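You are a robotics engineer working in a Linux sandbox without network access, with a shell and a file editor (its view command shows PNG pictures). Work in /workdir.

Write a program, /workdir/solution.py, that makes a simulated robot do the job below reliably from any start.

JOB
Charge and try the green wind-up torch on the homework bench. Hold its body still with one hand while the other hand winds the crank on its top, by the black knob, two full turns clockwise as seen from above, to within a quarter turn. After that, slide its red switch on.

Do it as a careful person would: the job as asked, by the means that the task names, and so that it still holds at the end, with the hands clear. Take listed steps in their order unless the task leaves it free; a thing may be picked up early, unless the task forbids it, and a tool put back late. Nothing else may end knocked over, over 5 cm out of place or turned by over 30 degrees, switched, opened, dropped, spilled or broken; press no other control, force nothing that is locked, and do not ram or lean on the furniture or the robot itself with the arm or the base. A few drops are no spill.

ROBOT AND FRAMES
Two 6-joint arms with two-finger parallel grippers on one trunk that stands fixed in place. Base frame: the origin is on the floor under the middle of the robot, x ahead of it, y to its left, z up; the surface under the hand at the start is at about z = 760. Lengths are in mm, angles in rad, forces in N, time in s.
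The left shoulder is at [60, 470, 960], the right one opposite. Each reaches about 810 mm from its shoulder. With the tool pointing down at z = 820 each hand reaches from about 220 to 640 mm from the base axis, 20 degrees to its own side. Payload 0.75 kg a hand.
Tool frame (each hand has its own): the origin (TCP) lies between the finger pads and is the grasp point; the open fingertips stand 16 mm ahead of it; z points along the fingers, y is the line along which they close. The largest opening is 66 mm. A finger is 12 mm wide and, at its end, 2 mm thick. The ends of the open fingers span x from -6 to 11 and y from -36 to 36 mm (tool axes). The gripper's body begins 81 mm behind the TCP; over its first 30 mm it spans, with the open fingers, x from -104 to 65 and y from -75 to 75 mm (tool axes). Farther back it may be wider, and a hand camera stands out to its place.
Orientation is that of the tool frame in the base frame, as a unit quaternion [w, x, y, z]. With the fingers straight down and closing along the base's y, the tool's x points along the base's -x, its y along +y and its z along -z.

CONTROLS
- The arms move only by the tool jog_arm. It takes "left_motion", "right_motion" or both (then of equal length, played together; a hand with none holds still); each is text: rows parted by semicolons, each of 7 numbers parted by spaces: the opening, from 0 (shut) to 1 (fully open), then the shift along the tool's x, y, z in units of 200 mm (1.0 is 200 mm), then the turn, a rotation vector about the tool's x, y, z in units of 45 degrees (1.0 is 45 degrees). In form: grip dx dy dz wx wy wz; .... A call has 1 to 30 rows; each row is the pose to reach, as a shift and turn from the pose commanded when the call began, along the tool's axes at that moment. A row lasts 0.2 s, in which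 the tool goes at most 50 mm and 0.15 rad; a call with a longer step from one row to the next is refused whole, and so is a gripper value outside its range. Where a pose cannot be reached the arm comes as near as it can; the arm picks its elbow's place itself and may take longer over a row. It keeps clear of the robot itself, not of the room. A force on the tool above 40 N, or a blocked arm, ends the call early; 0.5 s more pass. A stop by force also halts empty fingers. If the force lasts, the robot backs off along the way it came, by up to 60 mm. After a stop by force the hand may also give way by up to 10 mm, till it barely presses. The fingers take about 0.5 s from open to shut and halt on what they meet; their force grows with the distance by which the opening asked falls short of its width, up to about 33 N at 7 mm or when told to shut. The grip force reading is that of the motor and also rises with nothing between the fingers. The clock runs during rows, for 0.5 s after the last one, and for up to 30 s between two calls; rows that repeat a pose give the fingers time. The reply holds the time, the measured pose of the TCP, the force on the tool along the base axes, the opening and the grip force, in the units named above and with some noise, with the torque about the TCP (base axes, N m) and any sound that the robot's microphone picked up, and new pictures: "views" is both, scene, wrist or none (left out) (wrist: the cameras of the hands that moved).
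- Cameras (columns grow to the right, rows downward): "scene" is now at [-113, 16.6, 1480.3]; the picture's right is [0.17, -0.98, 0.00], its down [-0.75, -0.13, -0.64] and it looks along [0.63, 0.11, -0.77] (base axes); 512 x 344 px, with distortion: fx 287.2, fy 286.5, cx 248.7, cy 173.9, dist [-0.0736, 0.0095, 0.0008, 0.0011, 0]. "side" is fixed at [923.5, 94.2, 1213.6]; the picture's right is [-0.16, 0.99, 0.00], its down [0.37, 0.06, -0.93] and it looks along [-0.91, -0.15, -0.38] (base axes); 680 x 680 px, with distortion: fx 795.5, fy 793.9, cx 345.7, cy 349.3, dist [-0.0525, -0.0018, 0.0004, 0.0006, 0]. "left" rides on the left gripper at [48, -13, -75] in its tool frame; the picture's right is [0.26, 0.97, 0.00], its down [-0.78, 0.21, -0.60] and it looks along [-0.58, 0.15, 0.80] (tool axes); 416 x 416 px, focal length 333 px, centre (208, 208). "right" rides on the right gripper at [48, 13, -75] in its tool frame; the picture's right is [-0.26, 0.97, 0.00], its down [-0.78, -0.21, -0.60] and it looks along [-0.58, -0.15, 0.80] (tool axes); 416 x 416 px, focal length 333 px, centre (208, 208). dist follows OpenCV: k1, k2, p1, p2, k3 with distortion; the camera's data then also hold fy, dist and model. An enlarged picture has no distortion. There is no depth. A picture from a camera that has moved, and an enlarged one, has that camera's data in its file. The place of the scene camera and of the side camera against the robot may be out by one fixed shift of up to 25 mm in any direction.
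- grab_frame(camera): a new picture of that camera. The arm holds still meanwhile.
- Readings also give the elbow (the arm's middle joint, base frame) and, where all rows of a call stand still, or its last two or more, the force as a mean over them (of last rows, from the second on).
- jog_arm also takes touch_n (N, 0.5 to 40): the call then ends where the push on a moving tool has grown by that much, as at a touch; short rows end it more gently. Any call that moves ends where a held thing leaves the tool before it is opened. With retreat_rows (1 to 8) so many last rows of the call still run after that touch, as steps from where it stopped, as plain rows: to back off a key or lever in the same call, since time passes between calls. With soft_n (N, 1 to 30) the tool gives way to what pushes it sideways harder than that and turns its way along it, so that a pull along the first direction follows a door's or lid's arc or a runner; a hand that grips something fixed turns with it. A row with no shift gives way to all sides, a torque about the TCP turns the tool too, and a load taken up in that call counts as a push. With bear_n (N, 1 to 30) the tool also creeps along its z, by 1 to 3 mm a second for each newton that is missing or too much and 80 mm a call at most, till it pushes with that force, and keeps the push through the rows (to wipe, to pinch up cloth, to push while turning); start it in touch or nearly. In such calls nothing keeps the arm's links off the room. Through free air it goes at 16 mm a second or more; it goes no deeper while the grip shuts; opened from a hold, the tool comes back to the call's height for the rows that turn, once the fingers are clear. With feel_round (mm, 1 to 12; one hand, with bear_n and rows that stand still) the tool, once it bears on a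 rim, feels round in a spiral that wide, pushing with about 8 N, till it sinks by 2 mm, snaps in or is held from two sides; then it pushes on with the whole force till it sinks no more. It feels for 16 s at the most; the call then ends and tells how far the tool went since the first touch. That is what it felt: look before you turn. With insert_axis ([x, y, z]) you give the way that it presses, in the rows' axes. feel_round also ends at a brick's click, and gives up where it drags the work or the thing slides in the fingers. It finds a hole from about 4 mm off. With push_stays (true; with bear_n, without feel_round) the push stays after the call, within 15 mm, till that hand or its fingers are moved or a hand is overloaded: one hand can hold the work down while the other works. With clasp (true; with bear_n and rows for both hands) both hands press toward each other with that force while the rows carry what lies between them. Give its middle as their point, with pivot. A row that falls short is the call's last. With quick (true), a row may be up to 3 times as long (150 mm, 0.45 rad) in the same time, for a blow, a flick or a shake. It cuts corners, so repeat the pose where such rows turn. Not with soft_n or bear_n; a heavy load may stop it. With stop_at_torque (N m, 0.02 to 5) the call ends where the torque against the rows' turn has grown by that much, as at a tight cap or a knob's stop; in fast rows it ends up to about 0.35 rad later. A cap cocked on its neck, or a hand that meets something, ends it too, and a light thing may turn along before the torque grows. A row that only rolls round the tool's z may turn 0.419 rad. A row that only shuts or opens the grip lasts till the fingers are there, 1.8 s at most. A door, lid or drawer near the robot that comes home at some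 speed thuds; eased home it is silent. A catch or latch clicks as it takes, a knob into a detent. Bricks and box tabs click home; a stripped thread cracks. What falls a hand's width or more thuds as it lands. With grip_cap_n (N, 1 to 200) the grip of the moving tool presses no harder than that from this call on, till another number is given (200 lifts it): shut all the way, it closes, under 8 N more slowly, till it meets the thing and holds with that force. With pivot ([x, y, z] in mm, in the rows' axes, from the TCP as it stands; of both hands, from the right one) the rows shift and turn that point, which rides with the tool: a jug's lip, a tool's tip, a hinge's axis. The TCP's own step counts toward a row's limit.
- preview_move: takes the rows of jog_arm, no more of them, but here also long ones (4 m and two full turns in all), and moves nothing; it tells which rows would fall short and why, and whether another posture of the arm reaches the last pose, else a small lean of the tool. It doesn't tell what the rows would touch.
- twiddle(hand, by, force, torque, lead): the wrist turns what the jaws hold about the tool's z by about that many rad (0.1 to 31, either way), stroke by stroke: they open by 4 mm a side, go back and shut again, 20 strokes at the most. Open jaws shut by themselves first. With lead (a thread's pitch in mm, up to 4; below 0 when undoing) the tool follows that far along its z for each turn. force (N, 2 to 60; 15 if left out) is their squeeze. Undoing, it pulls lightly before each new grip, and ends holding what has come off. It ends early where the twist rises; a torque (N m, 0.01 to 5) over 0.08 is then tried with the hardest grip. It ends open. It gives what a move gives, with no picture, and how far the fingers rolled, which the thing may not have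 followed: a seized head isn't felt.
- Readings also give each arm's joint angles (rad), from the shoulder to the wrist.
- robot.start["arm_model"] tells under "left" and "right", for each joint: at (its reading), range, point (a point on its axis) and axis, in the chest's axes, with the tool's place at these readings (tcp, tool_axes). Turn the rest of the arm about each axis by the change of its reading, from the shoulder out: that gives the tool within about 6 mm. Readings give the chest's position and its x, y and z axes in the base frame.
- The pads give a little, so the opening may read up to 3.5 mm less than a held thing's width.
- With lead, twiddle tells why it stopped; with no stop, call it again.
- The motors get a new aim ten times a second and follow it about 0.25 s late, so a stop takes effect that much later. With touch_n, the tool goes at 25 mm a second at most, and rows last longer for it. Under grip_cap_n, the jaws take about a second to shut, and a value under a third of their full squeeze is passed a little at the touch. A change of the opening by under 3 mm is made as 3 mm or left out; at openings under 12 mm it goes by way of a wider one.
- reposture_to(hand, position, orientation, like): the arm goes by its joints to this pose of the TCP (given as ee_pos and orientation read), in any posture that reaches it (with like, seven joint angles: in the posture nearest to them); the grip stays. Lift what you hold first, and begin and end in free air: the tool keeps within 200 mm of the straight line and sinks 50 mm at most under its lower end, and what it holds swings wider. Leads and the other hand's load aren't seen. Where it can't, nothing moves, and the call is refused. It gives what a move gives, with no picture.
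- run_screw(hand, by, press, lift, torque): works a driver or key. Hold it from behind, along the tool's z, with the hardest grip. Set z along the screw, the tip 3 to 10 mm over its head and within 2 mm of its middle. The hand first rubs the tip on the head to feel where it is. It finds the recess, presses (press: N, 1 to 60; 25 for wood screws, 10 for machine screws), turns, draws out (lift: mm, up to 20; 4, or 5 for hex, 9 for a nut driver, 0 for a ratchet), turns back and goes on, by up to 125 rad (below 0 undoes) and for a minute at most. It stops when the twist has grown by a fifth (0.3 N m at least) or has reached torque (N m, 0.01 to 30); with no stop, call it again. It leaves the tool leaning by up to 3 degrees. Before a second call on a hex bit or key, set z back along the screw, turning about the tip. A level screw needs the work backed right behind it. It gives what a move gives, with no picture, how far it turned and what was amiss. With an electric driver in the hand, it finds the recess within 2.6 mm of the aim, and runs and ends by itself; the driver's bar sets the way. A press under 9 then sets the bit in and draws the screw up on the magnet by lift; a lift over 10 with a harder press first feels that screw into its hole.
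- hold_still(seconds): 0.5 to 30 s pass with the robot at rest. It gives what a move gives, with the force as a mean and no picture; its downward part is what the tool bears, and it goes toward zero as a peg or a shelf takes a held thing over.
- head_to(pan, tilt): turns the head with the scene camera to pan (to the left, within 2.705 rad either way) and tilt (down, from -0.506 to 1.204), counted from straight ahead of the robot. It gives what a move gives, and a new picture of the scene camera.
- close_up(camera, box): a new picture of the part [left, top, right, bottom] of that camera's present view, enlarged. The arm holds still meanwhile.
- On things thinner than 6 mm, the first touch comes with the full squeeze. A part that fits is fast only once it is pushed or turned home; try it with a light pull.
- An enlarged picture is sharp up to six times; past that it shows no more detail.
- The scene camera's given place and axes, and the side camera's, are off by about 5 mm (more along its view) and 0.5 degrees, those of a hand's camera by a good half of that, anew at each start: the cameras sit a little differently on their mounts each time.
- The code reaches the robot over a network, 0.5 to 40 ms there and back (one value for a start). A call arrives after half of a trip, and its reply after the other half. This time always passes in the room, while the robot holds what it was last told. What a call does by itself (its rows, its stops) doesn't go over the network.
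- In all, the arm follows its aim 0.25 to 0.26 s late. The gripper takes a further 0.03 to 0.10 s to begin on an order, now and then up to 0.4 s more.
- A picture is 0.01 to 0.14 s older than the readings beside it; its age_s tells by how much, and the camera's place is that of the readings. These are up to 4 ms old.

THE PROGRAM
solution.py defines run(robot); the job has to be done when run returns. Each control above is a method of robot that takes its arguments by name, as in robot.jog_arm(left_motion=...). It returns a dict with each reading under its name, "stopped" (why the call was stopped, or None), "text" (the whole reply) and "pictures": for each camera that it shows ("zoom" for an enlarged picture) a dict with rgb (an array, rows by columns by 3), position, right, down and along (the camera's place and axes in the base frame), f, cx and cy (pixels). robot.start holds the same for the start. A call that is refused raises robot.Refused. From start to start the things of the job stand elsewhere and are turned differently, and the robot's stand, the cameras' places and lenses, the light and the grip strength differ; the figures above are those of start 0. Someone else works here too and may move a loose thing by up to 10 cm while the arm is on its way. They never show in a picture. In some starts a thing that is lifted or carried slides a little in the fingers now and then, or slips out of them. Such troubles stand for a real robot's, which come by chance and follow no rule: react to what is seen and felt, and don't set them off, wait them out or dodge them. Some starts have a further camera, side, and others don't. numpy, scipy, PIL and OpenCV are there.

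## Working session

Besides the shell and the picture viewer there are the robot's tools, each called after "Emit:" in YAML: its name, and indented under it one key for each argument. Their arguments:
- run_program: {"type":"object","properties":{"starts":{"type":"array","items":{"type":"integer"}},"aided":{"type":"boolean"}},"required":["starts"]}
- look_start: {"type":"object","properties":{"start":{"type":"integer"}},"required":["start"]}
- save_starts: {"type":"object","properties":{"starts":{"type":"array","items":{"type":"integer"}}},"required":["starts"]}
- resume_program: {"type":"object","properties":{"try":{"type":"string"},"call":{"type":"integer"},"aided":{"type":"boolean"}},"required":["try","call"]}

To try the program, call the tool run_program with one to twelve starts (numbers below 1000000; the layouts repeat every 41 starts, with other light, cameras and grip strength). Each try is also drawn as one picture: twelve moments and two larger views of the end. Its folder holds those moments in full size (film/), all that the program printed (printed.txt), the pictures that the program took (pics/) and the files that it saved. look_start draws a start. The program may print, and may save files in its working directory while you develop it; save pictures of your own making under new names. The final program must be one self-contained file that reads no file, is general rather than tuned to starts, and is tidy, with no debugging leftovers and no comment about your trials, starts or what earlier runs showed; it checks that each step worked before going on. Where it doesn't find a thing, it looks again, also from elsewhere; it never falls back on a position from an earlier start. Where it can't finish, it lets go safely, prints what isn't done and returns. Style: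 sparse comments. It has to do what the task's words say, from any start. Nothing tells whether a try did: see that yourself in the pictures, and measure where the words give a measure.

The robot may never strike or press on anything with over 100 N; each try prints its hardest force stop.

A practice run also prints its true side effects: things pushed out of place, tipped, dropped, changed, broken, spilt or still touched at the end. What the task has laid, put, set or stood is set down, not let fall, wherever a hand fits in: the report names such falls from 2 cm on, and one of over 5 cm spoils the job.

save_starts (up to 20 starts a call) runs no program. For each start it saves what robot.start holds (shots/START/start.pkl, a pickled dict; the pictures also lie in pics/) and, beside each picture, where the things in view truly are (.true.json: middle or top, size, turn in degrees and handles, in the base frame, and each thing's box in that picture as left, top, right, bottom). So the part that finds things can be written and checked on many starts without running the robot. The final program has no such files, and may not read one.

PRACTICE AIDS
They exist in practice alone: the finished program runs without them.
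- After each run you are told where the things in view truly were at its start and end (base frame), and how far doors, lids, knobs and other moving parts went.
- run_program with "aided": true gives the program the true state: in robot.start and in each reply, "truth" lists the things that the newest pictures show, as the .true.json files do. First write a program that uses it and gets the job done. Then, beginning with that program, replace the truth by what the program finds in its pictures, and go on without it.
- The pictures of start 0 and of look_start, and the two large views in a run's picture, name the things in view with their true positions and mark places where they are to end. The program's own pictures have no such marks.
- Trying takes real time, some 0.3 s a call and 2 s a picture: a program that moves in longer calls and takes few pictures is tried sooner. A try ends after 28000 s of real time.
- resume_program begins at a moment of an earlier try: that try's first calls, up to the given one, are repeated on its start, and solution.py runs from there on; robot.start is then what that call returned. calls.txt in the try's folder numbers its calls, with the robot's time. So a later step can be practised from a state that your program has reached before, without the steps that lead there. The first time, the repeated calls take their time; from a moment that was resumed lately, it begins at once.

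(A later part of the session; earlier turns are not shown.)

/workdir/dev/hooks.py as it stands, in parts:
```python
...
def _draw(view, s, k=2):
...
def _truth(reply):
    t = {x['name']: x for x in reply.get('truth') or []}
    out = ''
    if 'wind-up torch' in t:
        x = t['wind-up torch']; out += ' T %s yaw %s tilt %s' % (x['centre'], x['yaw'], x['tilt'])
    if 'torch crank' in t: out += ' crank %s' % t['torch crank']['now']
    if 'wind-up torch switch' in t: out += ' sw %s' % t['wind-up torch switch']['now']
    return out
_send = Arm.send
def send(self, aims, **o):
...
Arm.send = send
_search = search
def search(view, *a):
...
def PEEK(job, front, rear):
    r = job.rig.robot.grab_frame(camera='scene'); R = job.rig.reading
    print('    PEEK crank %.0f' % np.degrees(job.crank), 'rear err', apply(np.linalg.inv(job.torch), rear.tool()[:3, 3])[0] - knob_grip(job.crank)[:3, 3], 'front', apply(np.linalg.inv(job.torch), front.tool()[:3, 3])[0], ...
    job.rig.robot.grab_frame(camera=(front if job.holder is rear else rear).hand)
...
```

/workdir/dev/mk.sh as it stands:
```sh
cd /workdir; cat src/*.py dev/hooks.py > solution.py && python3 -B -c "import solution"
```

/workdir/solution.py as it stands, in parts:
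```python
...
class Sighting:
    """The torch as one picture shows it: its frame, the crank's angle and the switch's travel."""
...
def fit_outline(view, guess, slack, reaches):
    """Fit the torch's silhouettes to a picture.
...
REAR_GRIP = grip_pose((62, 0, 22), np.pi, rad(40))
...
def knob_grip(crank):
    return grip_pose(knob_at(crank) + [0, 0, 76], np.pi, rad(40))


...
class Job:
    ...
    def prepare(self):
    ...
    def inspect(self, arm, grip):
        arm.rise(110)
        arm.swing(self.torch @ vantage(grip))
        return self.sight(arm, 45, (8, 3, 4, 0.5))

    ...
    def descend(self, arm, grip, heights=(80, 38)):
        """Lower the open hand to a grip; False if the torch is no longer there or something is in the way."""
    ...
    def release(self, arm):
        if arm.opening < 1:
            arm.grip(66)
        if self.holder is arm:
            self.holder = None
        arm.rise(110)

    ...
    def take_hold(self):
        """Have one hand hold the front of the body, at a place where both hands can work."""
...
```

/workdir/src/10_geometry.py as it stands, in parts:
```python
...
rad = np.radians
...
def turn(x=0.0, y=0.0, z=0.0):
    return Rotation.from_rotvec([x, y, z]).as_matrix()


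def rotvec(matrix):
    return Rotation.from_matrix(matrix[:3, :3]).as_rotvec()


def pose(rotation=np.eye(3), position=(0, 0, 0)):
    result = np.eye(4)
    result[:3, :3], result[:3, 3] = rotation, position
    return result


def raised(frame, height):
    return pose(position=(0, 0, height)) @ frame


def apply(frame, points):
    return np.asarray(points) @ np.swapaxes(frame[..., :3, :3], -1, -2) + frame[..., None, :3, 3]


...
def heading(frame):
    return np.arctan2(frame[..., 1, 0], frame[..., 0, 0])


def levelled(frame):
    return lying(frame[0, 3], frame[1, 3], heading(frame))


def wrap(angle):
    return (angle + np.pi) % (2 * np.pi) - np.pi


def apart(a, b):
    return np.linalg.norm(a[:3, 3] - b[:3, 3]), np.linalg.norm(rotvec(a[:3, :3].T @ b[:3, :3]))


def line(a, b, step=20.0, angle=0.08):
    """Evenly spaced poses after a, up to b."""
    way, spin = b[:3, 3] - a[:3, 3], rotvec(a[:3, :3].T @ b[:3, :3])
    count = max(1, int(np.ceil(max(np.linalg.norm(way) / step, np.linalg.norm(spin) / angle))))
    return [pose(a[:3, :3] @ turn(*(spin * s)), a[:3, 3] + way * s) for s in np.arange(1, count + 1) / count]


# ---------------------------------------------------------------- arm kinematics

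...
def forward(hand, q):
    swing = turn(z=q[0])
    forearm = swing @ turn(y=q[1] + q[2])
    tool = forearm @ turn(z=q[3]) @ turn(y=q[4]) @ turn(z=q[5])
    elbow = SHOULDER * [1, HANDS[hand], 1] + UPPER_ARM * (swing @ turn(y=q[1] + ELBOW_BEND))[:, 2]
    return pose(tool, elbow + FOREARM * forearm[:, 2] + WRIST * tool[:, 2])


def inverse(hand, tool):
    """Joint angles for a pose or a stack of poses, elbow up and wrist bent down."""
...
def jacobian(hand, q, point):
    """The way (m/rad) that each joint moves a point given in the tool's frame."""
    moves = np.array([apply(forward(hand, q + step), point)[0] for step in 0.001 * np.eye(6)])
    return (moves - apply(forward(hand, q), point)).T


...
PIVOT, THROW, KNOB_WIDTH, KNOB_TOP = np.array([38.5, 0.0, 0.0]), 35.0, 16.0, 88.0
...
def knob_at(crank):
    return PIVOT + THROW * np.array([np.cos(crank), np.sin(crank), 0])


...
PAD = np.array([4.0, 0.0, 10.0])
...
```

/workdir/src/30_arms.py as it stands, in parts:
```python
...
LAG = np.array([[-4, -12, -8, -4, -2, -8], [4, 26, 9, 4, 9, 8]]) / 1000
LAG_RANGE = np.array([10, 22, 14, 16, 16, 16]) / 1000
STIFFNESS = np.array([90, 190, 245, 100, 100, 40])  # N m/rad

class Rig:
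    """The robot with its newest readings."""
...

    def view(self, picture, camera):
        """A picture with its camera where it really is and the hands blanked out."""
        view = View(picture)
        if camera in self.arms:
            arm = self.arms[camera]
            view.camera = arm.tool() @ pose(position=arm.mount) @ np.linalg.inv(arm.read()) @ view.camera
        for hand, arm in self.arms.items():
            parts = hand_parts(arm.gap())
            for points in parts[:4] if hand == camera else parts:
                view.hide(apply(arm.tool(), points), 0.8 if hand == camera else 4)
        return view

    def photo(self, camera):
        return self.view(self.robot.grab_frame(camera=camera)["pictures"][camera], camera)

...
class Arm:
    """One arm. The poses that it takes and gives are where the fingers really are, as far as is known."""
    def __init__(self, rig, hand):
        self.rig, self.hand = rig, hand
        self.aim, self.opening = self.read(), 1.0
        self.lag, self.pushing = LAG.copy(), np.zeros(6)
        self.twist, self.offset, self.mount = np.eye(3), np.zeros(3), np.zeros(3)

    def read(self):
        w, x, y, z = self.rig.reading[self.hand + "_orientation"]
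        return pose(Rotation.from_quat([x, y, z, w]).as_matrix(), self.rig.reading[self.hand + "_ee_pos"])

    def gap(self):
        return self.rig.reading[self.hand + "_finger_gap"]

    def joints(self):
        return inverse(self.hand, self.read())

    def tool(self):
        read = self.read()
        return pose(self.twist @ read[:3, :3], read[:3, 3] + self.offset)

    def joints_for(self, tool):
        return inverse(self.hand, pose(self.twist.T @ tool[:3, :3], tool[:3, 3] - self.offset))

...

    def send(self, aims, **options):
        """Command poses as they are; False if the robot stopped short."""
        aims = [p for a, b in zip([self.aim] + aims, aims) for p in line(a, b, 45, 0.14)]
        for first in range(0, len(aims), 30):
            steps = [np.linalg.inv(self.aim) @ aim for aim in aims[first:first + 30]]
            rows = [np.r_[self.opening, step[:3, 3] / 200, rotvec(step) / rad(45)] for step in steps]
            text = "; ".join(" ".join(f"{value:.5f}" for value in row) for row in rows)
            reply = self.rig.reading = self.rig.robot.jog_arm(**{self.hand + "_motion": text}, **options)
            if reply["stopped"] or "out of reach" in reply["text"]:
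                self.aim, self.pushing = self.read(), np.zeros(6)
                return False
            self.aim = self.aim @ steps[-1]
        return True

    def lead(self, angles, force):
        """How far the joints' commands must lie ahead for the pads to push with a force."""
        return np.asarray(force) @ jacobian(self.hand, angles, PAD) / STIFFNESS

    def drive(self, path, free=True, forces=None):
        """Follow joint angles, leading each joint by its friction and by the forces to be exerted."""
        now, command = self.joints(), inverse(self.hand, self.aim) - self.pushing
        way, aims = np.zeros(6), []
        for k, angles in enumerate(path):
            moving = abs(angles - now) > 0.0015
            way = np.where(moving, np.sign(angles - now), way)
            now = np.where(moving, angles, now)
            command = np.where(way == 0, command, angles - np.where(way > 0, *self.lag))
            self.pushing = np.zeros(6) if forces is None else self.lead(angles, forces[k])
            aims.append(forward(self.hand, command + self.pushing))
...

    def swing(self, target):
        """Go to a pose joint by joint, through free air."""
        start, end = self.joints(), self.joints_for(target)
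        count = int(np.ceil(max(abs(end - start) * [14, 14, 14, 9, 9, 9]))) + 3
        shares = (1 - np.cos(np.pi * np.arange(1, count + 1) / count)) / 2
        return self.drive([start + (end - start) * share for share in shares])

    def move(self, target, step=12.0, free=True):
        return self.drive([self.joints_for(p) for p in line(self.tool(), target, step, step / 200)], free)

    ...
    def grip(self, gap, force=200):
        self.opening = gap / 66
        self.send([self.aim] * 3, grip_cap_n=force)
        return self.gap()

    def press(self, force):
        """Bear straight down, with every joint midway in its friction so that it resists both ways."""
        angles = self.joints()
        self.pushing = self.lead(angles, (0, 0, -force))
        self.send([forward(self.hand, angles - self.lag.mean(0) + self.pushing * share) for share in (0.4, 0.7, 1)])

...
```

```bash
cd /workdir; cut -c1-230 $(ls -d runs/* | tail -1)/printed.txt | sed -n '18,140p'
```

```text
  r t=18.8 rows=2 tool=[439.4  22.9 783.6] lag=[-1 20 -5  0  5 -2] F=[9.0, 7.8, -4.1] gap=66.0/0.0   T [436.0, 60.0, 782.0] yaw 81.0 tilt 0 crank 0.0 sw 0.0
  r t=19.8 rows=2 tool=[438.3  22.6 784.2] lag=[ 2 25 -7 -5  6 11] F=[4.0, 6.0, -5.1] gap=66.0/0.1   T [436.0, 60.0, 782.0] yaw 81.0 tilt 0 crank 0.0 sw 0.0
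  r t=20.7 rows=2 tool=[439.1  22.8 784.5] lag=[ 2 29 -4  3  7  3] F=[10.7, 9.6, -7.6] gap=66.0/0.0   T [436.0, 60.0, 782.0] yaw 81.0 tilt 0 crank 0.0 sw 0.0
  r t=22.2 rows=3 tool=[439.5  22.6 784.7] lag=[ 2 28 -3  3  4  2] F=[8.8, 9.9, -2.4] gap=54.7/25.0   T [436.0, 60.0, 783.0] yaw 81.0 tilt 0 crank 0.0 sw 0.0
FIT 4 [447.2  60.1 761. ] yaw 80.7 tilt [-0.2  0.6] crank -87.5 slide -0.1 [57, 43, 19, 0, 0] [60, 66, 58, 0, 0] [0.1 0.1 0.1 0.1 0.2 0.1 4.  0.2] 0.2s
    corr right [-0.2  5.1 -5.2] [-1.8  0.5  0.1]
  r t=23.5 rows=3 tool=[438.7  22.  782.8] lag=[  0 -60 -28  25   0 -10] F=[5.0, 3.8, 21.4] gap=54.7/25.5   T [435.0, 59.0, 782.0] yaw 81.0 tilt 0 crank 0.0 sw -0.0
>> inspect left [71.5 -0.  47.1]/-180/40
  l t=28.2 rows=15 tool=[459.5 151.7 907.2] lag=[  2 -12  10   0   5   4] F=[-14.5, 8.5, 0.3] gap=66.0/0.1   T [435.0, 59.0, 782.0] yaw 81.0 tilt 0 crank 0.0 sw 0.0
FIT 5 [426.4  61.6 748. ] yaw 78.5 tilt [ 0.8 -1.1] crank -89.2 slide -0.0 [61, 6, 0, 15, 14] [64, 6, 0, 33, 14] [0.3 0.1 0.6 0.3 0.7 0.2 1.5 0.4] 0.1s
    corr left [13.8  2.5 10.7] [-1.1 -0.8  2.3]
>> descend left [ 48.5 -35.   81.1]/-180/40
  l t=30.2 rows=6 tool=[489.  102.  872.1] lag=[  2 -10   9  -4   1  -4] F=[-15.8, 8.8, 2.5] gap=66.0/0.1   T [435.0, 59.0, 782.0] yaw 81.0 tilt 0 crank 0.0 sw 0.0
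FIT 6 [445.8  60.9 761.8] yaw 81.0 tilt [-0.5 -0.4] crank -91.0 slide -0.3 [36, 25, 5, 29, 7] [55, 26, 5, 39, 14] [0.2 0.2 0.4 0.2 0.5 0.2 1.2 0.3] 0.1s
    corr left [15.1  2.2  8.2] [-1.4 -0.3  2.2]
  l t=31.2 rows=2 tool=[487.4 101.9 866.4] lag=[  1  28 -10  -5   5   2] F=[17.0, -7.0, -3.5] gap=66.0/0.0   T [435.0, 59.0, 782.0] yaw 81.0 tilt 0 crank 0.0 sw 0.0
  l t=32.2 rows=2 tool=[486.9 102.4 868. ] lag=[  1  39 -13  -4  10  -2] F=[20.9, -11.3, -6.4] gap=66.0/0.1   T [435.0, 59.0, 782.0] yaw 81.0 tilt 0 crank 0.0 sw 0.0
  l t=33.1 rows=2 tool=[487.5 102.8 872.9] lag=[ 0 34 -7 -1  6 -6] F=[19.5, -11.0, -4.5] gap=66.0/0.1   T [435.0, 59.0, 782.0] yaw 81.0 tilt 0 crank 0.0 sw 0.0
  l t=34.4 rows=4 tool=[487.9 102.4 839.9] lag=[  1  -7  -8   4   7 -10] F=[-2.0, 2.0, 5.0] gap=66.0/0.1   T [435.0, 59.0, 782.0] yaw 81.0 tilt 0 crank 0.0 sw 0.0
  l t=39.3 rows=3 tool=[487.8 102.3 838.6] lag=[  1  -6  -6   2   4 -10] F=[-12.2, 7.7, 3.4] gap=15.6/6.5   T [435.0, 59.0, 782.0] yaw 81.0 tilt 0 crank 0.0 sw 0.0
    PEEK crank 269 rear err [ 1.   0.6 -2.5] front [-38.6   1.5  22.7] [1.7, 2.5, 22.7]  T [435.0, 59.0, 782.0] yaw 81.0 tilt 0 crank 0.0 sw 0.0
  l t=40.8 rows=2 tool=[485.6  90.3 838.5] lag=[20 -3 10  5 -5  9] F=[-4.2, 10.2, 2.2] gap=15.6/4.5   T [435.0, 59.0, 782.0] yaw 81.0 tilt 0 crank 12.5 sw 0.0
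    W crank 19 short 1.2 load 3.4 radius 36.2 z 73.4 [-5.  34.3] front [ 0.  -0.1 -0.1] [0.9, 0.8, 22.8]
  l t=41.7 rows=2 tool=[481.7  85.  838.9] lag=[ 31  35  -6   7 -10   2] F=[28.2, -7.7, -9.4] gap=15.9/5.1   T [434.0, 60.0, 782.0] yaw 81.0 tilt 0 crank 19.3 sw 0.0
    W crank 29 short 5.9 load 5.1 radius 35.9 z 73.8 [-5.  36.3] front [-1.1  0.1 -0.2] [1.4, 0.7, 24.0]
  l t=42.6 rows=2 tool=[469.9  73.8 840. ] lag=[ 24  37 -11   5  -9   2] F=[28.1, -11.5, -10.9] gap=15.6/4.4   T [431.0, 60.0, 782.0] yaw 83.0 tilt 0 crank 39.8 sw 0.0
    W crank 55 short -3.6 load 4.1 radius 37.3 z 74.9 [-5.  37.2] front [-3.5  1.5 -1.2] [1.1, -0.2, 23.7]
  l t=43.5 rows=2 tool=[457.8  71.2 841.8] lag=[ 20  36 -17   5  -2  -9] F=[27.5, -14.8, -10.8] gap=15.9/4.8   T [425.0, 63.0, 783.0] yaw 83.0 tilt 0 crank 50.6 sw 0.0
    W crank 74 short 0.5 load 4.2 radius 36.4 z 76.7 [-5.  36.6] front [-8.3  4.  -2.4] [-0.1, 3.5, 22.5]
  l t=44.4 rows=2 tool=[448.1  72.6 842.9] lag=[ 19  36 -21  -2   1   2] F=[28.7, -16.6, -9.8] gap=16.1/6.0   T [419.0, 66.0, 783.0] yaw 85.0 tilt 0 crank 56.5 sw 0.0
    W crank 90 short 2.7 load 5.0 radius 35.3 z 77.9 [-5.  34.8] front [-13.7   7.1  -3.4] [-3.6, 5.1, 22.1]
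  l t=45.4 rows=2 tool=[439.4  74.4 844.4] lag=[ 11  30 -20  -9  -8  -1] F=[28.4, -18.1, -8.9] gap=16.3/5.7   T [414.0, 69.0, 783.0] yaw 86.0 tilt 1 crank 60.9 sw 0.0
    W crank 104 short 3.6 load 6.1 radius 36.0 z 79.4 [-5.  31.5] front [-17.5   9.4  -4.3] [-4.2, 6.6, 21.5]
  l t=46.3 rows=2 tool=[431.9  78.2 846. ] lag=[  4  25 -25 -16  -2   3] F=[28.2, -22.5, -7.5] gap=16.6/6.6   T [409.0, 72.0, 784.0] yaw 88.0 tilt 3 crank 62.3 sw 0.0
    W crank 118 short 4.1 load 7.3 radius 36.5 z 81.1 [-5.  26.6] front [-21.3  11.6  -5.1] [-5.9, 8.6, 21.1]
  l t=47.7 rows=2 tool=[425.2  82.9 846.8] lag=[ -7  13 -16 -28 -15   9] F=[22.9, -22.2, -6.0] gap=17.9/6.7   T [404.0, 75.0, 784.0] yaw 89.0 tilt 3 crank 62.4 sw 0.0
    W crank 130 short 4.6 load 8.7 radius 37.6 z 81.9 [-5.  20.9] front [-25.5  14.1  -6. ] [-8.8, 7.9, 18.6]
  l t=49.1 rows=2 tool=[427.5  98.5 841.1] lag=[  0  17 -20 -13  -7  -1] F=[22.0, -16.0, -4.2] gap=18.2/4.5   T [403.0, 75.0, 783.0] yaw 89.0 tilt 2 crank 65.3 sw -0.0
    W crank 152 short -1.2 load 8.3 radius 27.6 z 76.1 [-5.  20.8] front [-26.6  13.8  -7.5] [-6.2, 9.6, 18.2]
  l t=50.9 rows=2 tool=[422.3 117.9 836.4] lag=[0 0 0 0 0 0] F=[1.9, -0.5, 0.6] gap=0.0/0.1 stopped in row 2 (left hand): the held thing left the tool; the commanded pose is now the measured one ['stopped in row 2 (left hand): the
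    W crank 189 short -10.6 load 5.1 radius 33.1 z 71.3 [-5.  25.6] front [-26.6  13.4  -7.3] [-3.9, -4.4, 2.3]
>> release left
  l t=52.5 rows=3 tool=[422.2 117.9 836.3] lag=[-1 -1  2 -1 -3  4] F=[2.9, -2.6, 1.5] gap=66.0/0.0   T [404.0, 74.0, 783.0] yaw 89.0 tilt 2 crank 65.7 sw 0.0
  l t=53.6 rows=3 tool=[422.8 118.4 870.2] lag=[ 0 24  9  0 -5  0] F=[-2.4, 0.4, -8.8] gap=66.0/0.0   T [404.0, 74.0, 783.0] yaw 89.0 tilt 2 crank 65.7 sw 0.0
  r t=54.9 rows=3 tool=[395.2  56.9 794.3] lag=[ 44 -13  -9   9   4 -15] F=[0.1, -0.5, -11.2] gap=55.2/24.6   T [387.0, 98.0, 797.0] yaw 90.0 tilt 9 crank 65.6 sw 0.0
>> let_go
>> release left
  l t=55.8 rows=2 tool=[423.9 117.9 889.6] lag=[ 0 27  6  0 -3 -5] F=[-1.3, 2.0, -9.2] gap=66.0/0.0   T [387.0, 98.0, 798.0] yaw 90.0 tilt 9 crank 65.6 sw 0.0
  l t=60.3 rows=15 tool=[ 296.5  379.7 1084.9] lag=[ 3  8 -9 -6  2 -6] F=[11.4, -5.5, 5.6] gap=66.0/0.1   T [388.0, 99.0, 801.0] yaw 90.0 tilt 9 crank 65.6 sw 0.0
>> release right
  r t=61.6 rows=3 tool=[396.6  60.6 803.8] lag=[ 45 -24 -14  24   5 -28] F=[3.3, 4.7, -7.5] gap=66.0/0.2   T [386.0, 99.0, 782.0] yaw 89.0 tilt 0 crank 65.7 sw 0.0
  r t=63.4 rows=5 tool=[400.6  65.8 910.7] lag=[ 44 -33  12  36  -8 -46] F=[-0.5, 0.1, -8.4] gap=66.0/0.2   T [386.0, 99.0, 782.0] yaw 89.0 tilt 0 crank 65.8 sw 0.0
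  r t=68.5 rows=17 tool=[ 295.8 -381.7 1087.2] lag=[-36 -48  18  66 -36 -82] F=[11.2, 3.6, 5.7] gap=66.0/0.0   T [386.0, 99.0, 782.0] yaw 89.0 tilt 0 crank 65.8 sw 0.0
```

```bash
cd /workdir; python3 - <<'EOF'
s=open('src/10_geometry.py').read()
old=s[s.index('def line(a, b'):s.index('# ---------------------------------------------------------------- arm kinematics')]
new='''def steps_needed(a, b, step, angle):
    return max(1, int(np.ceil(max(np.array(apart(a, b)) / [step, angle]))))


def line(a, b, count):
    """Evenly spaced poses after a, up to b."""
    way, spin = b[:3, 3] - a[:3, 3], rotvec(a[:3, :3].T @ b[:3, :3])
    return [pose(a[:3, :3] @ turn(*(spin * s)), a[:3, 3] + way * s) for s in np.arange(1, count + 1) / count]


'''
s=s.replace(old,new)
open('src/10_geometry.py','w').write(s)

s=open('src/30_arms.py').read()
s=s.replace("STIFFNESS = np.array([90, 190, 245, 100, 100, 40])","STIFFNESS = np.array([180, 190, 245, 100, 100, 50])")
old=s[s.index('    def send(self, aims'):s.index('    def swing(self')]
new='''    def send(self, aims, **options):
        return self.rig.send({self: aims}, **options)

    def lead(self, angles, force, point=PAD):
        """How far the joints' commands must lie ahead to exert a force at a point given in the tool's frame."""
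        return np.asarray(force) @ jacobian(self.hand, angles, point) / STIFFNESS

    def commands(self, path, leads):
        """The poses to command for a path of joint angles, each joint led by its friction and its load."""
        now, command = self.joints(), inverse(self.hand, self.aim) - self.pushing
        self.way, aims = np.zeros(6), []
        for angles, self.pushing in zip(path, leads):
            moving = abs(angles - now) > 0.0015
            self.way = np.where(moving, np.sign(angles - now), self.way)
            now = np.where(moving, angles, now)
            command = np.where(self.way == 0, command, angles - np.where(self.way > 0, *self.lag))
            aims.append(forward(self.hand, command + self.pushing))
        return aims

    def drive(self, path, free=True):
        """Follow joint angles; in free air, learn the friction from how the joints trail."""
        done = self.send(self.commands(path, np.zeros((len(path), 6))))
        if done and free:
            trailing = np.clip(self.joints() - inverse(self.hand, self.aim), LAG - LAG_RANGE, LAG + LAG_RANGE)
            self.lag = np.where([self.way > 0, self.way < 0], trailing, self.lag)
        return done

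'''
s=s.replace(old,new)
s=s.replace("self.lag, self.pushing = LAG.copy(), np.zeros(6)","self.lag, self.pushing, self.way = LAG.copy(), np.zeros(6), np.zeros(6)")
s=s.replace("        return self.drive([self.joints_for(p) for p in line(self.tool(), target, step, step / 200)], free)",
"        path = line(self.tool(), target, steps_needed(self.tool(), target, step, step / 200))\n        return self.drive([self.joints_for(p) for p in path], free)")
s=s.replace('''    def view(self, picture, camera):''','''    def send(self, paths, **options):
        """Command poses as they are, for one arm or both together; False if the robot stopped short."""
        legs = [list(zip([arm.aim] + aims, aims)) for arm, aims in paths.items()]
        counts = np.max([[steps_needed(a, b, 45, 0.14) for a, b in leg] for leg in legs], 0)
        poses = [[p for (a, b), count in zip(leg, counts) for p in line(a, b, count)] for leg in legs]
        for first in range(0, counts.sum(), 30):
            for arm, aims in zip(paths, poses):
                options[arm.hand + "_motion"] = arm.rows(aims[first:first + 30])
            self.reading = self.robot.jog_arm(**options)
            short = self.reading["stopped"] or "out of reach" in self.reading["text"]
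            for arm, aims in zip(paths, poses):
                arm.aim = arm.read() if short else aims[first:first + 30][-1]
                arm.pushing *= not short
            if short:
                return False
        return True

    def view(self, picture, camera):''')
s=s.replace('''    def send(self, aims, **options):
        return self.rig''','''    def rows(self, aims):
        steps = np.linalg.inv(self.aim) @ np.array(aims)
        rows = [np.r_[self.opening, step[:3, 3] / 200, rotvec(step) / rad(45)] for step in steps]
        return "; ".join(" ".join(f"{value:.5f}" for value in row) for row in rows)

    def send(self, aims, **options):
        return self.rig''')
open('src/30_arms.py','w').write(s)

s=open('dev/hooks.py').read()
old=s[s.index('_send = Arm.send'):s.index('_search = search')]
new='''_send = Rig.send
def send(rig, paths, **o):
    r = _send(rig, paths, **o); R = rig.reading
    extra = [l for l in R['text'].split('\\n') if any(w in l for w in ('reach', 'sound', 'heard', 'stop', 'clear')) and 'stops so far' not in l]
    for self, aims in paths.items():
        print('  %s t=%.1f rows=%d tool=%s lag=%s F=%s gap=%.1f/%.1f %s %s%s' % (self.hand[0], R['t'], len(aims), self.tool()[:3, 3],
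          (1000 * (self.joints() - inverse(self.hand, self.aim))).round().astype(int), R[self.hand + '_contact_force'], self.gap(), R[self.hand + '_grasp_force'], R['stopped'] or '', extra or '', _truth(R)))
    MOVES.append({'hands': [a.hand for a in paths], 'aims': {h: a.aim for h, a in rig.arms.items()}, 'tools': {h: a.tool() for h, a in rig.arms.items()}, 'reply': {k: v for k, v in R.items() if k != 'pictures'}})
    return r
Rig.send = send
'''
s=s.replace(old,new)
open('dev/hooks.py','w').write(s)
EOF
cat > dev/e6.py <<'EOF'
SQ = 14
FLEX = 0.9
def _exp(self):
    self.prepare()
    front, rear = self.take_hold()
    self.inspect(rear, raised(REAR_GRIP, 20))
    self.descend(rear, knob_grip(self.crank), (32,))
    rear.grip(0, SQ)
    PEEK(self, front, rear)
    load = 5.0
    end = self.crank - rad(400)
    home, stance = front.tool(), front.joints()
    held = np.linalg.inv(home) @ self.torch
    down = front.pushing.copy()
    def along(torch, a): return torch[:3, :3] @ [np.sin(a), -np.cos(a), 0]
    torch = self.torch
    for k in range(30):
        angles = self.crank - rad(np.array([10, 20]))
        forces = [load * along(torch, a) for a in angles]
        before = rear.joints()
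        path = [rear.joints_for(pose(position=FLEX * f) @ torch @ knob_grip(a)) for a, f in zip(angles, forces)]
        aims = rear.commands(path, [rear.lead(q, f) for q, f in zip(path, forces)])
        holds = [forward(front.hand, stance - front.lag.mean(0) + down + front.lead(stance, -f, apply(held, knob_at(a) + [0, 0, 50])[0])) for a, f in zip(angles, forces)]
        ok = self.rig.send({rear: aims, front: holds})
        torch = levelled(front.tool() @ held)
        pad = apply(np.linalg.inv(torch), apply(rear.tool(), PAD)[0] - FLEX * forces[-1])[0] - PIVOT
        self.crank += wrap(np.arctan2(pad[1], pad[0]) - self.crank)
        short = (self.crank - angles[-1]) * THROW
        load = np.clip(load + 0.3 * short, 0, 25)
        dq = (pad[2] - 76) / 1000 / jacobian(rear.hand, path[-1], PAD)[2, 1]
        rear.lag[int(path[-1][1] < before[1]), 1] += 0.5 * dq
        print('    W crank %.0f short %.1f load %.1f radius %.1f z %.1f' % (-np.degrees(self.crank) + 270, short, load, np.hypot(*pad[:2]), pad[2]), rear.lag[:, 1] * 1000, 'torch', torch[:2, 3] - self.torch[:2, 3], '%.1f' % np.degrees(heading(torch) - heading(self.torch)))
        view = self.rig.photo(rear.hand)
        s = fit_outline(view, Sighting(torch, self.crank, 0), (5, 3, 20, 0.5), (24, 14, 8, 5, 3)); cv2.imwrite('w%02d.jpg' % k, _draw(view, s, 1.2))
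        pad = apply(np.linalg.inv(s.frame) @ rear.tool(), PAD)[0] - PIVOT
        print('      V crank %.0f pad angle %.0f radius %.1f z %.1f' % (-np.degrees(s.crank) + 270, (-np.degrees(np.arctan2(pad[1], pad[0])) + 270) % 360, np.hypot(*pad[:2]), pad[2]), list(s.matched.values()), list(s.sought.values()))
        if self.crank < end or rear.gap() < 8 or not ok: break
    self.release(rear); front.press(0)
Job.do = _exp
EOF
cat src/*.py dev/hooks.py dev/e6.py > solution.py; python3 -B -c "import solution"
```

```text
(no output)
```

Emit:
run_program:
  starts: [1]
  aided: true

```text
start 1: the program ran to its end; ended at 77 s after 79 calls; force stops 0; side effects: none; picture: runs/014_start1/film.png
truly, at the start (base frame, mm): wind-up torch middle [436.0, 60.0, 782.0], turned 81.0 degrees; torch crank middle [465.0, 94.0, 823.0], turned to 0.0 degrees (shut 0.0, open 360.0); wind-up torch switch middle [433.0, 16.0, 811.0], slid to 0.0 (shut 0.0, open 14.0); battery tester key middle [555.0, 323.0, 779.0], slid to -0.0 (shut 0.0, open 2.0); reading award middle [380.0, -350.0, 760.0], its own corners [[310.0, -458.0, 760.0], [458.0, -452.0, 760.0], [450.0, -243.0, 760.0], [302.0, -248.0, 760.0]], 100% lying open; rubber stamp middle [565.0, -190.0, 794.0], turned -85.0 degrees; sums worksheet middle [630.0, 150.0, 760.0], its own corners [[525.0, 224.0, 760.0], [525.0, 76.0, 760.0], [735.0, 76.0, 760.0], [735.0, 224.0, 760.0]], 100% lying open; battery tester middle [575.0, 355.0, 775.0], turned -90.0 degrees
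truly, at the end (base frame, mm): wind-up torch middle [418.0, 70.0, 782.0], turned 86.0 degrees; torch crank middle [427.0, 86.0, 823.0], turned to 431.1 degrees (shut 0.0, open 360.0); wind-up torch switch middle [418.0, 26.0, 811.0], slid to 0.0 (shut 0.0, open 14.0); reading award middle [380.0, -350.0, 760.0], its own corners [[310.0, -458.0, 760.0], [458.0, -452.0, 760.0], [450.0, -243.0, 760.0], [302.0, -248.0, 760.0]], 100% lying open; battery tester key middle [555.0, 323.0, 779.0], slid to -0.0 (shut 0.0, open 2.0); calculator plus key middle [558.0, 478.0, 776.0], slid to -0.0 (shut 0.0, open 2.0); big pink eraser middle [565.0, -485.0, 769.0], turned -82.0 degrees; calculator equals key middle [557.0, 504.0, 776.0], slid to -0.0 (shut 0.0, open 2.0); battery tester middle [575.0, 355.0, 775.0], turned -90.0 degrees; calculator zero key middle [556.0, 530.0, 776.0], slid to -0.0 (shut 0.0, open 2.0); calculator minus key middle [584.0, 479.0, 776.0], slid to -0.0 (shut 0.0, open 2.0); calculator clear key middle [554.0, 556.0, 776.0], slid to -0.0 (shut 0.0, open 2.0); calculator three key middle [583.0, 505.0, 776.0], slid to -0.0 (shut 0.0, open 2.0); hundreds rod bottom bead middle [545.0, -605.0, 781.0], slid to -0.0 (shut 0.0, open 23.0)
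truly, parts that move: torch crank turns from 0 (shut) to 360 (open) degrees: 0 at the start, 0 to 432.3 on the way, 431.1 at the end; wind-up torch switch slides from 0 (shut) to 14 (open) mm: 0 at the start, 0 to 0 on the way, 0 at the end; battery tester key slides from 0 (shut) to 2 (open) mm: -0 at the start, -0 to -0 on the way, -0 at the end; calculator plus key slides from 0 (shut) to 2 (open) mm: -0 at the start, -0 to -0 on the way, -0 at the end; calculator equals key slides from 0 (shut) to 2 (open) mm: -0 at the start, -0 to -0 on the way, -0 at the end; calculator zero key slides from 0 (shut) to 2 (open) mm: -0 at the start, -0 to -0 on the way, -0 at the end; calculator minus key slides from 0 (shut) to 2 (open) mm: -0 at the start, -0 to -0 on the way, -0 at the end; calculator clear key slides from 0 (shut) to 2 (open) mm: -0 at the start, -0 to -0 on the way, -0 at the end
 -11   0] F=[21.9, -9.4, -8.5] gap=15.0/13.1   T [420.0, 67.0, 783.0] yaw 84.0 tilt 1 crank 400.7 sw 0.0
  r t=57.0 rows=2 tool=[424.6  28.9 776.5] lag=[ 26 -55 -15  14  16 -29] F=[-13.4, -4.7, 25.0] gap=55.0/24.4   T [420.0, 67.0, 783.0] yaw 84.0 tilt 1 crank 400.7 sw 0.0
    W crank 400 short -0.6 load 9.0 radius 39.8 z 78.2 [-26.  29.] torch [-16.    6.2] 2.6
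      V crank 402 pad angle 50 radius 42.1 z 75.6 [24, 26, 10, 16, 8] [46, 31, 15, 25, 10]
  l t=58.1 rows=2 tool=[437.2  70.8 844.5] lag=[ 14  23 -16 -17 -12  11] F=[27.2, -18.0, -7.4] gap=13.1/12.2   T [417.0, 70.0, 784.0] yaw 86.0 tilt 3 crank 428.6 sw 0.0
  r t=58.1 rows=2 tool=[423.   30.7 775.8] lag=[ 42 -54 -19   8  19 -21] F=[-18.1, -4.5, 22.4] gap=55.4/24.7   T [417.0, 70.0, 784.0] yaw 86.0 tilt 3 crank 428.6 sw 0.0
    W crank 429 short -6.1 load 7.2 radius 42.9 z 79.6 [-26.   25.6] torch [-17.6   7.9] 2.5
      V crank 427 pad angle 73 radius 47.0 z 75.6 [18, 28, 6, 11, 0] [18, 31, 13, 21, 16]
>> release left
  l t=59.7 rows=3 tool=[427.9  70.4 842. ] lag=[ 3 20 -7 -3  3 -1] F=[8.2, -5.0, -3.9] gap=65.5/0.1   T [418.0, 70.0, 783.0] yaw 85.0 tilt 2 crank 432.3 sw 0.0
  l t=60.6 rows=2 tool=[434.5  78.1 866.7] lag=[-2 31 12 -7 -1  2] F=[-1.8, -0.1, -9.1] gap=65.5/0.1   T [418.0, 70.0, 783.0] yaw 85.0 tilt 2 crank 432.3 sw 0.0
  r t=61.9 rows=3 tool=[423.2  30.8 775.4] lag=[-1  2  0  4  4 -1] F=[1.9, 1.3, 3.2] gap=55.2/24.6   T [418.0, 70.0, 784.0] yaw 86.0 tilt 2 crank 432.3 sw 0.0
>> let_go
>> release left
  l t=62.8 rows=2 tool=[436.   77.4 889.2] lag=[ -1  36   6 -10   0   6] F=[-1.7, 0.4, -8.2] gap=65.5/0.0   T [418.0, 70.0, 783.0] yaw 86.0 tilt 2 crank 432.3 sw 0.0
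  l t=67.7 rows=17 tool=[ 297.   383.4 1084.5] lag=[  7   6   0 -14  -6   5] F=[10.8, -5.8, 6.0] gap=65.5/0.1   T [418.0, 70.0, 783.0] yaw 85.0 tilt 2 crank 432.3 sw 0.0
>> release right
  r t=69.0 rows=3 tool=[422.6  31.1 775.5] lag=[ 0  0  3 10  1 -9] F=[0.6, -0.5, 1.8] gap=66.0/0.1   T [418.0, 70.0, 782.0] yaw 86.0 tilt 0 crank 431.1 sw 0.0
  r t=71.0 rows=7 tool=[420.1  30.  857.6] lag=[ 0 36  7  8  3 -8] F=[-1.7, 1.1, -9.1] gap=66.0/0.1   T [418.0, 70.0, 782.0] yaw 86.0 tilt 0 crank 431.1 sw 0.0
  r t=72.1 rows=3 tool=[420.8  30.1 890.9] lag=[ 0 36  2  4  7 -3] F=[-0.8, 0.0, -9.2] gap=66.0/0.1   T [418.0, 70.0, 782.0] yaw 86.0 tilt 0 crank 431.1 sw 0.0
  r t=77.4 rows=19 tool=[ 299.3 -382.1 1084.1] lag=[-14  14  -2  16  -5 -10] F=[12.0, 5.2, 5.1] gap=66.0/0.1   T [418.0, 70.0, 782.0] yaw 86.0 tilt 0 crank 431.1 sw 0.0
```

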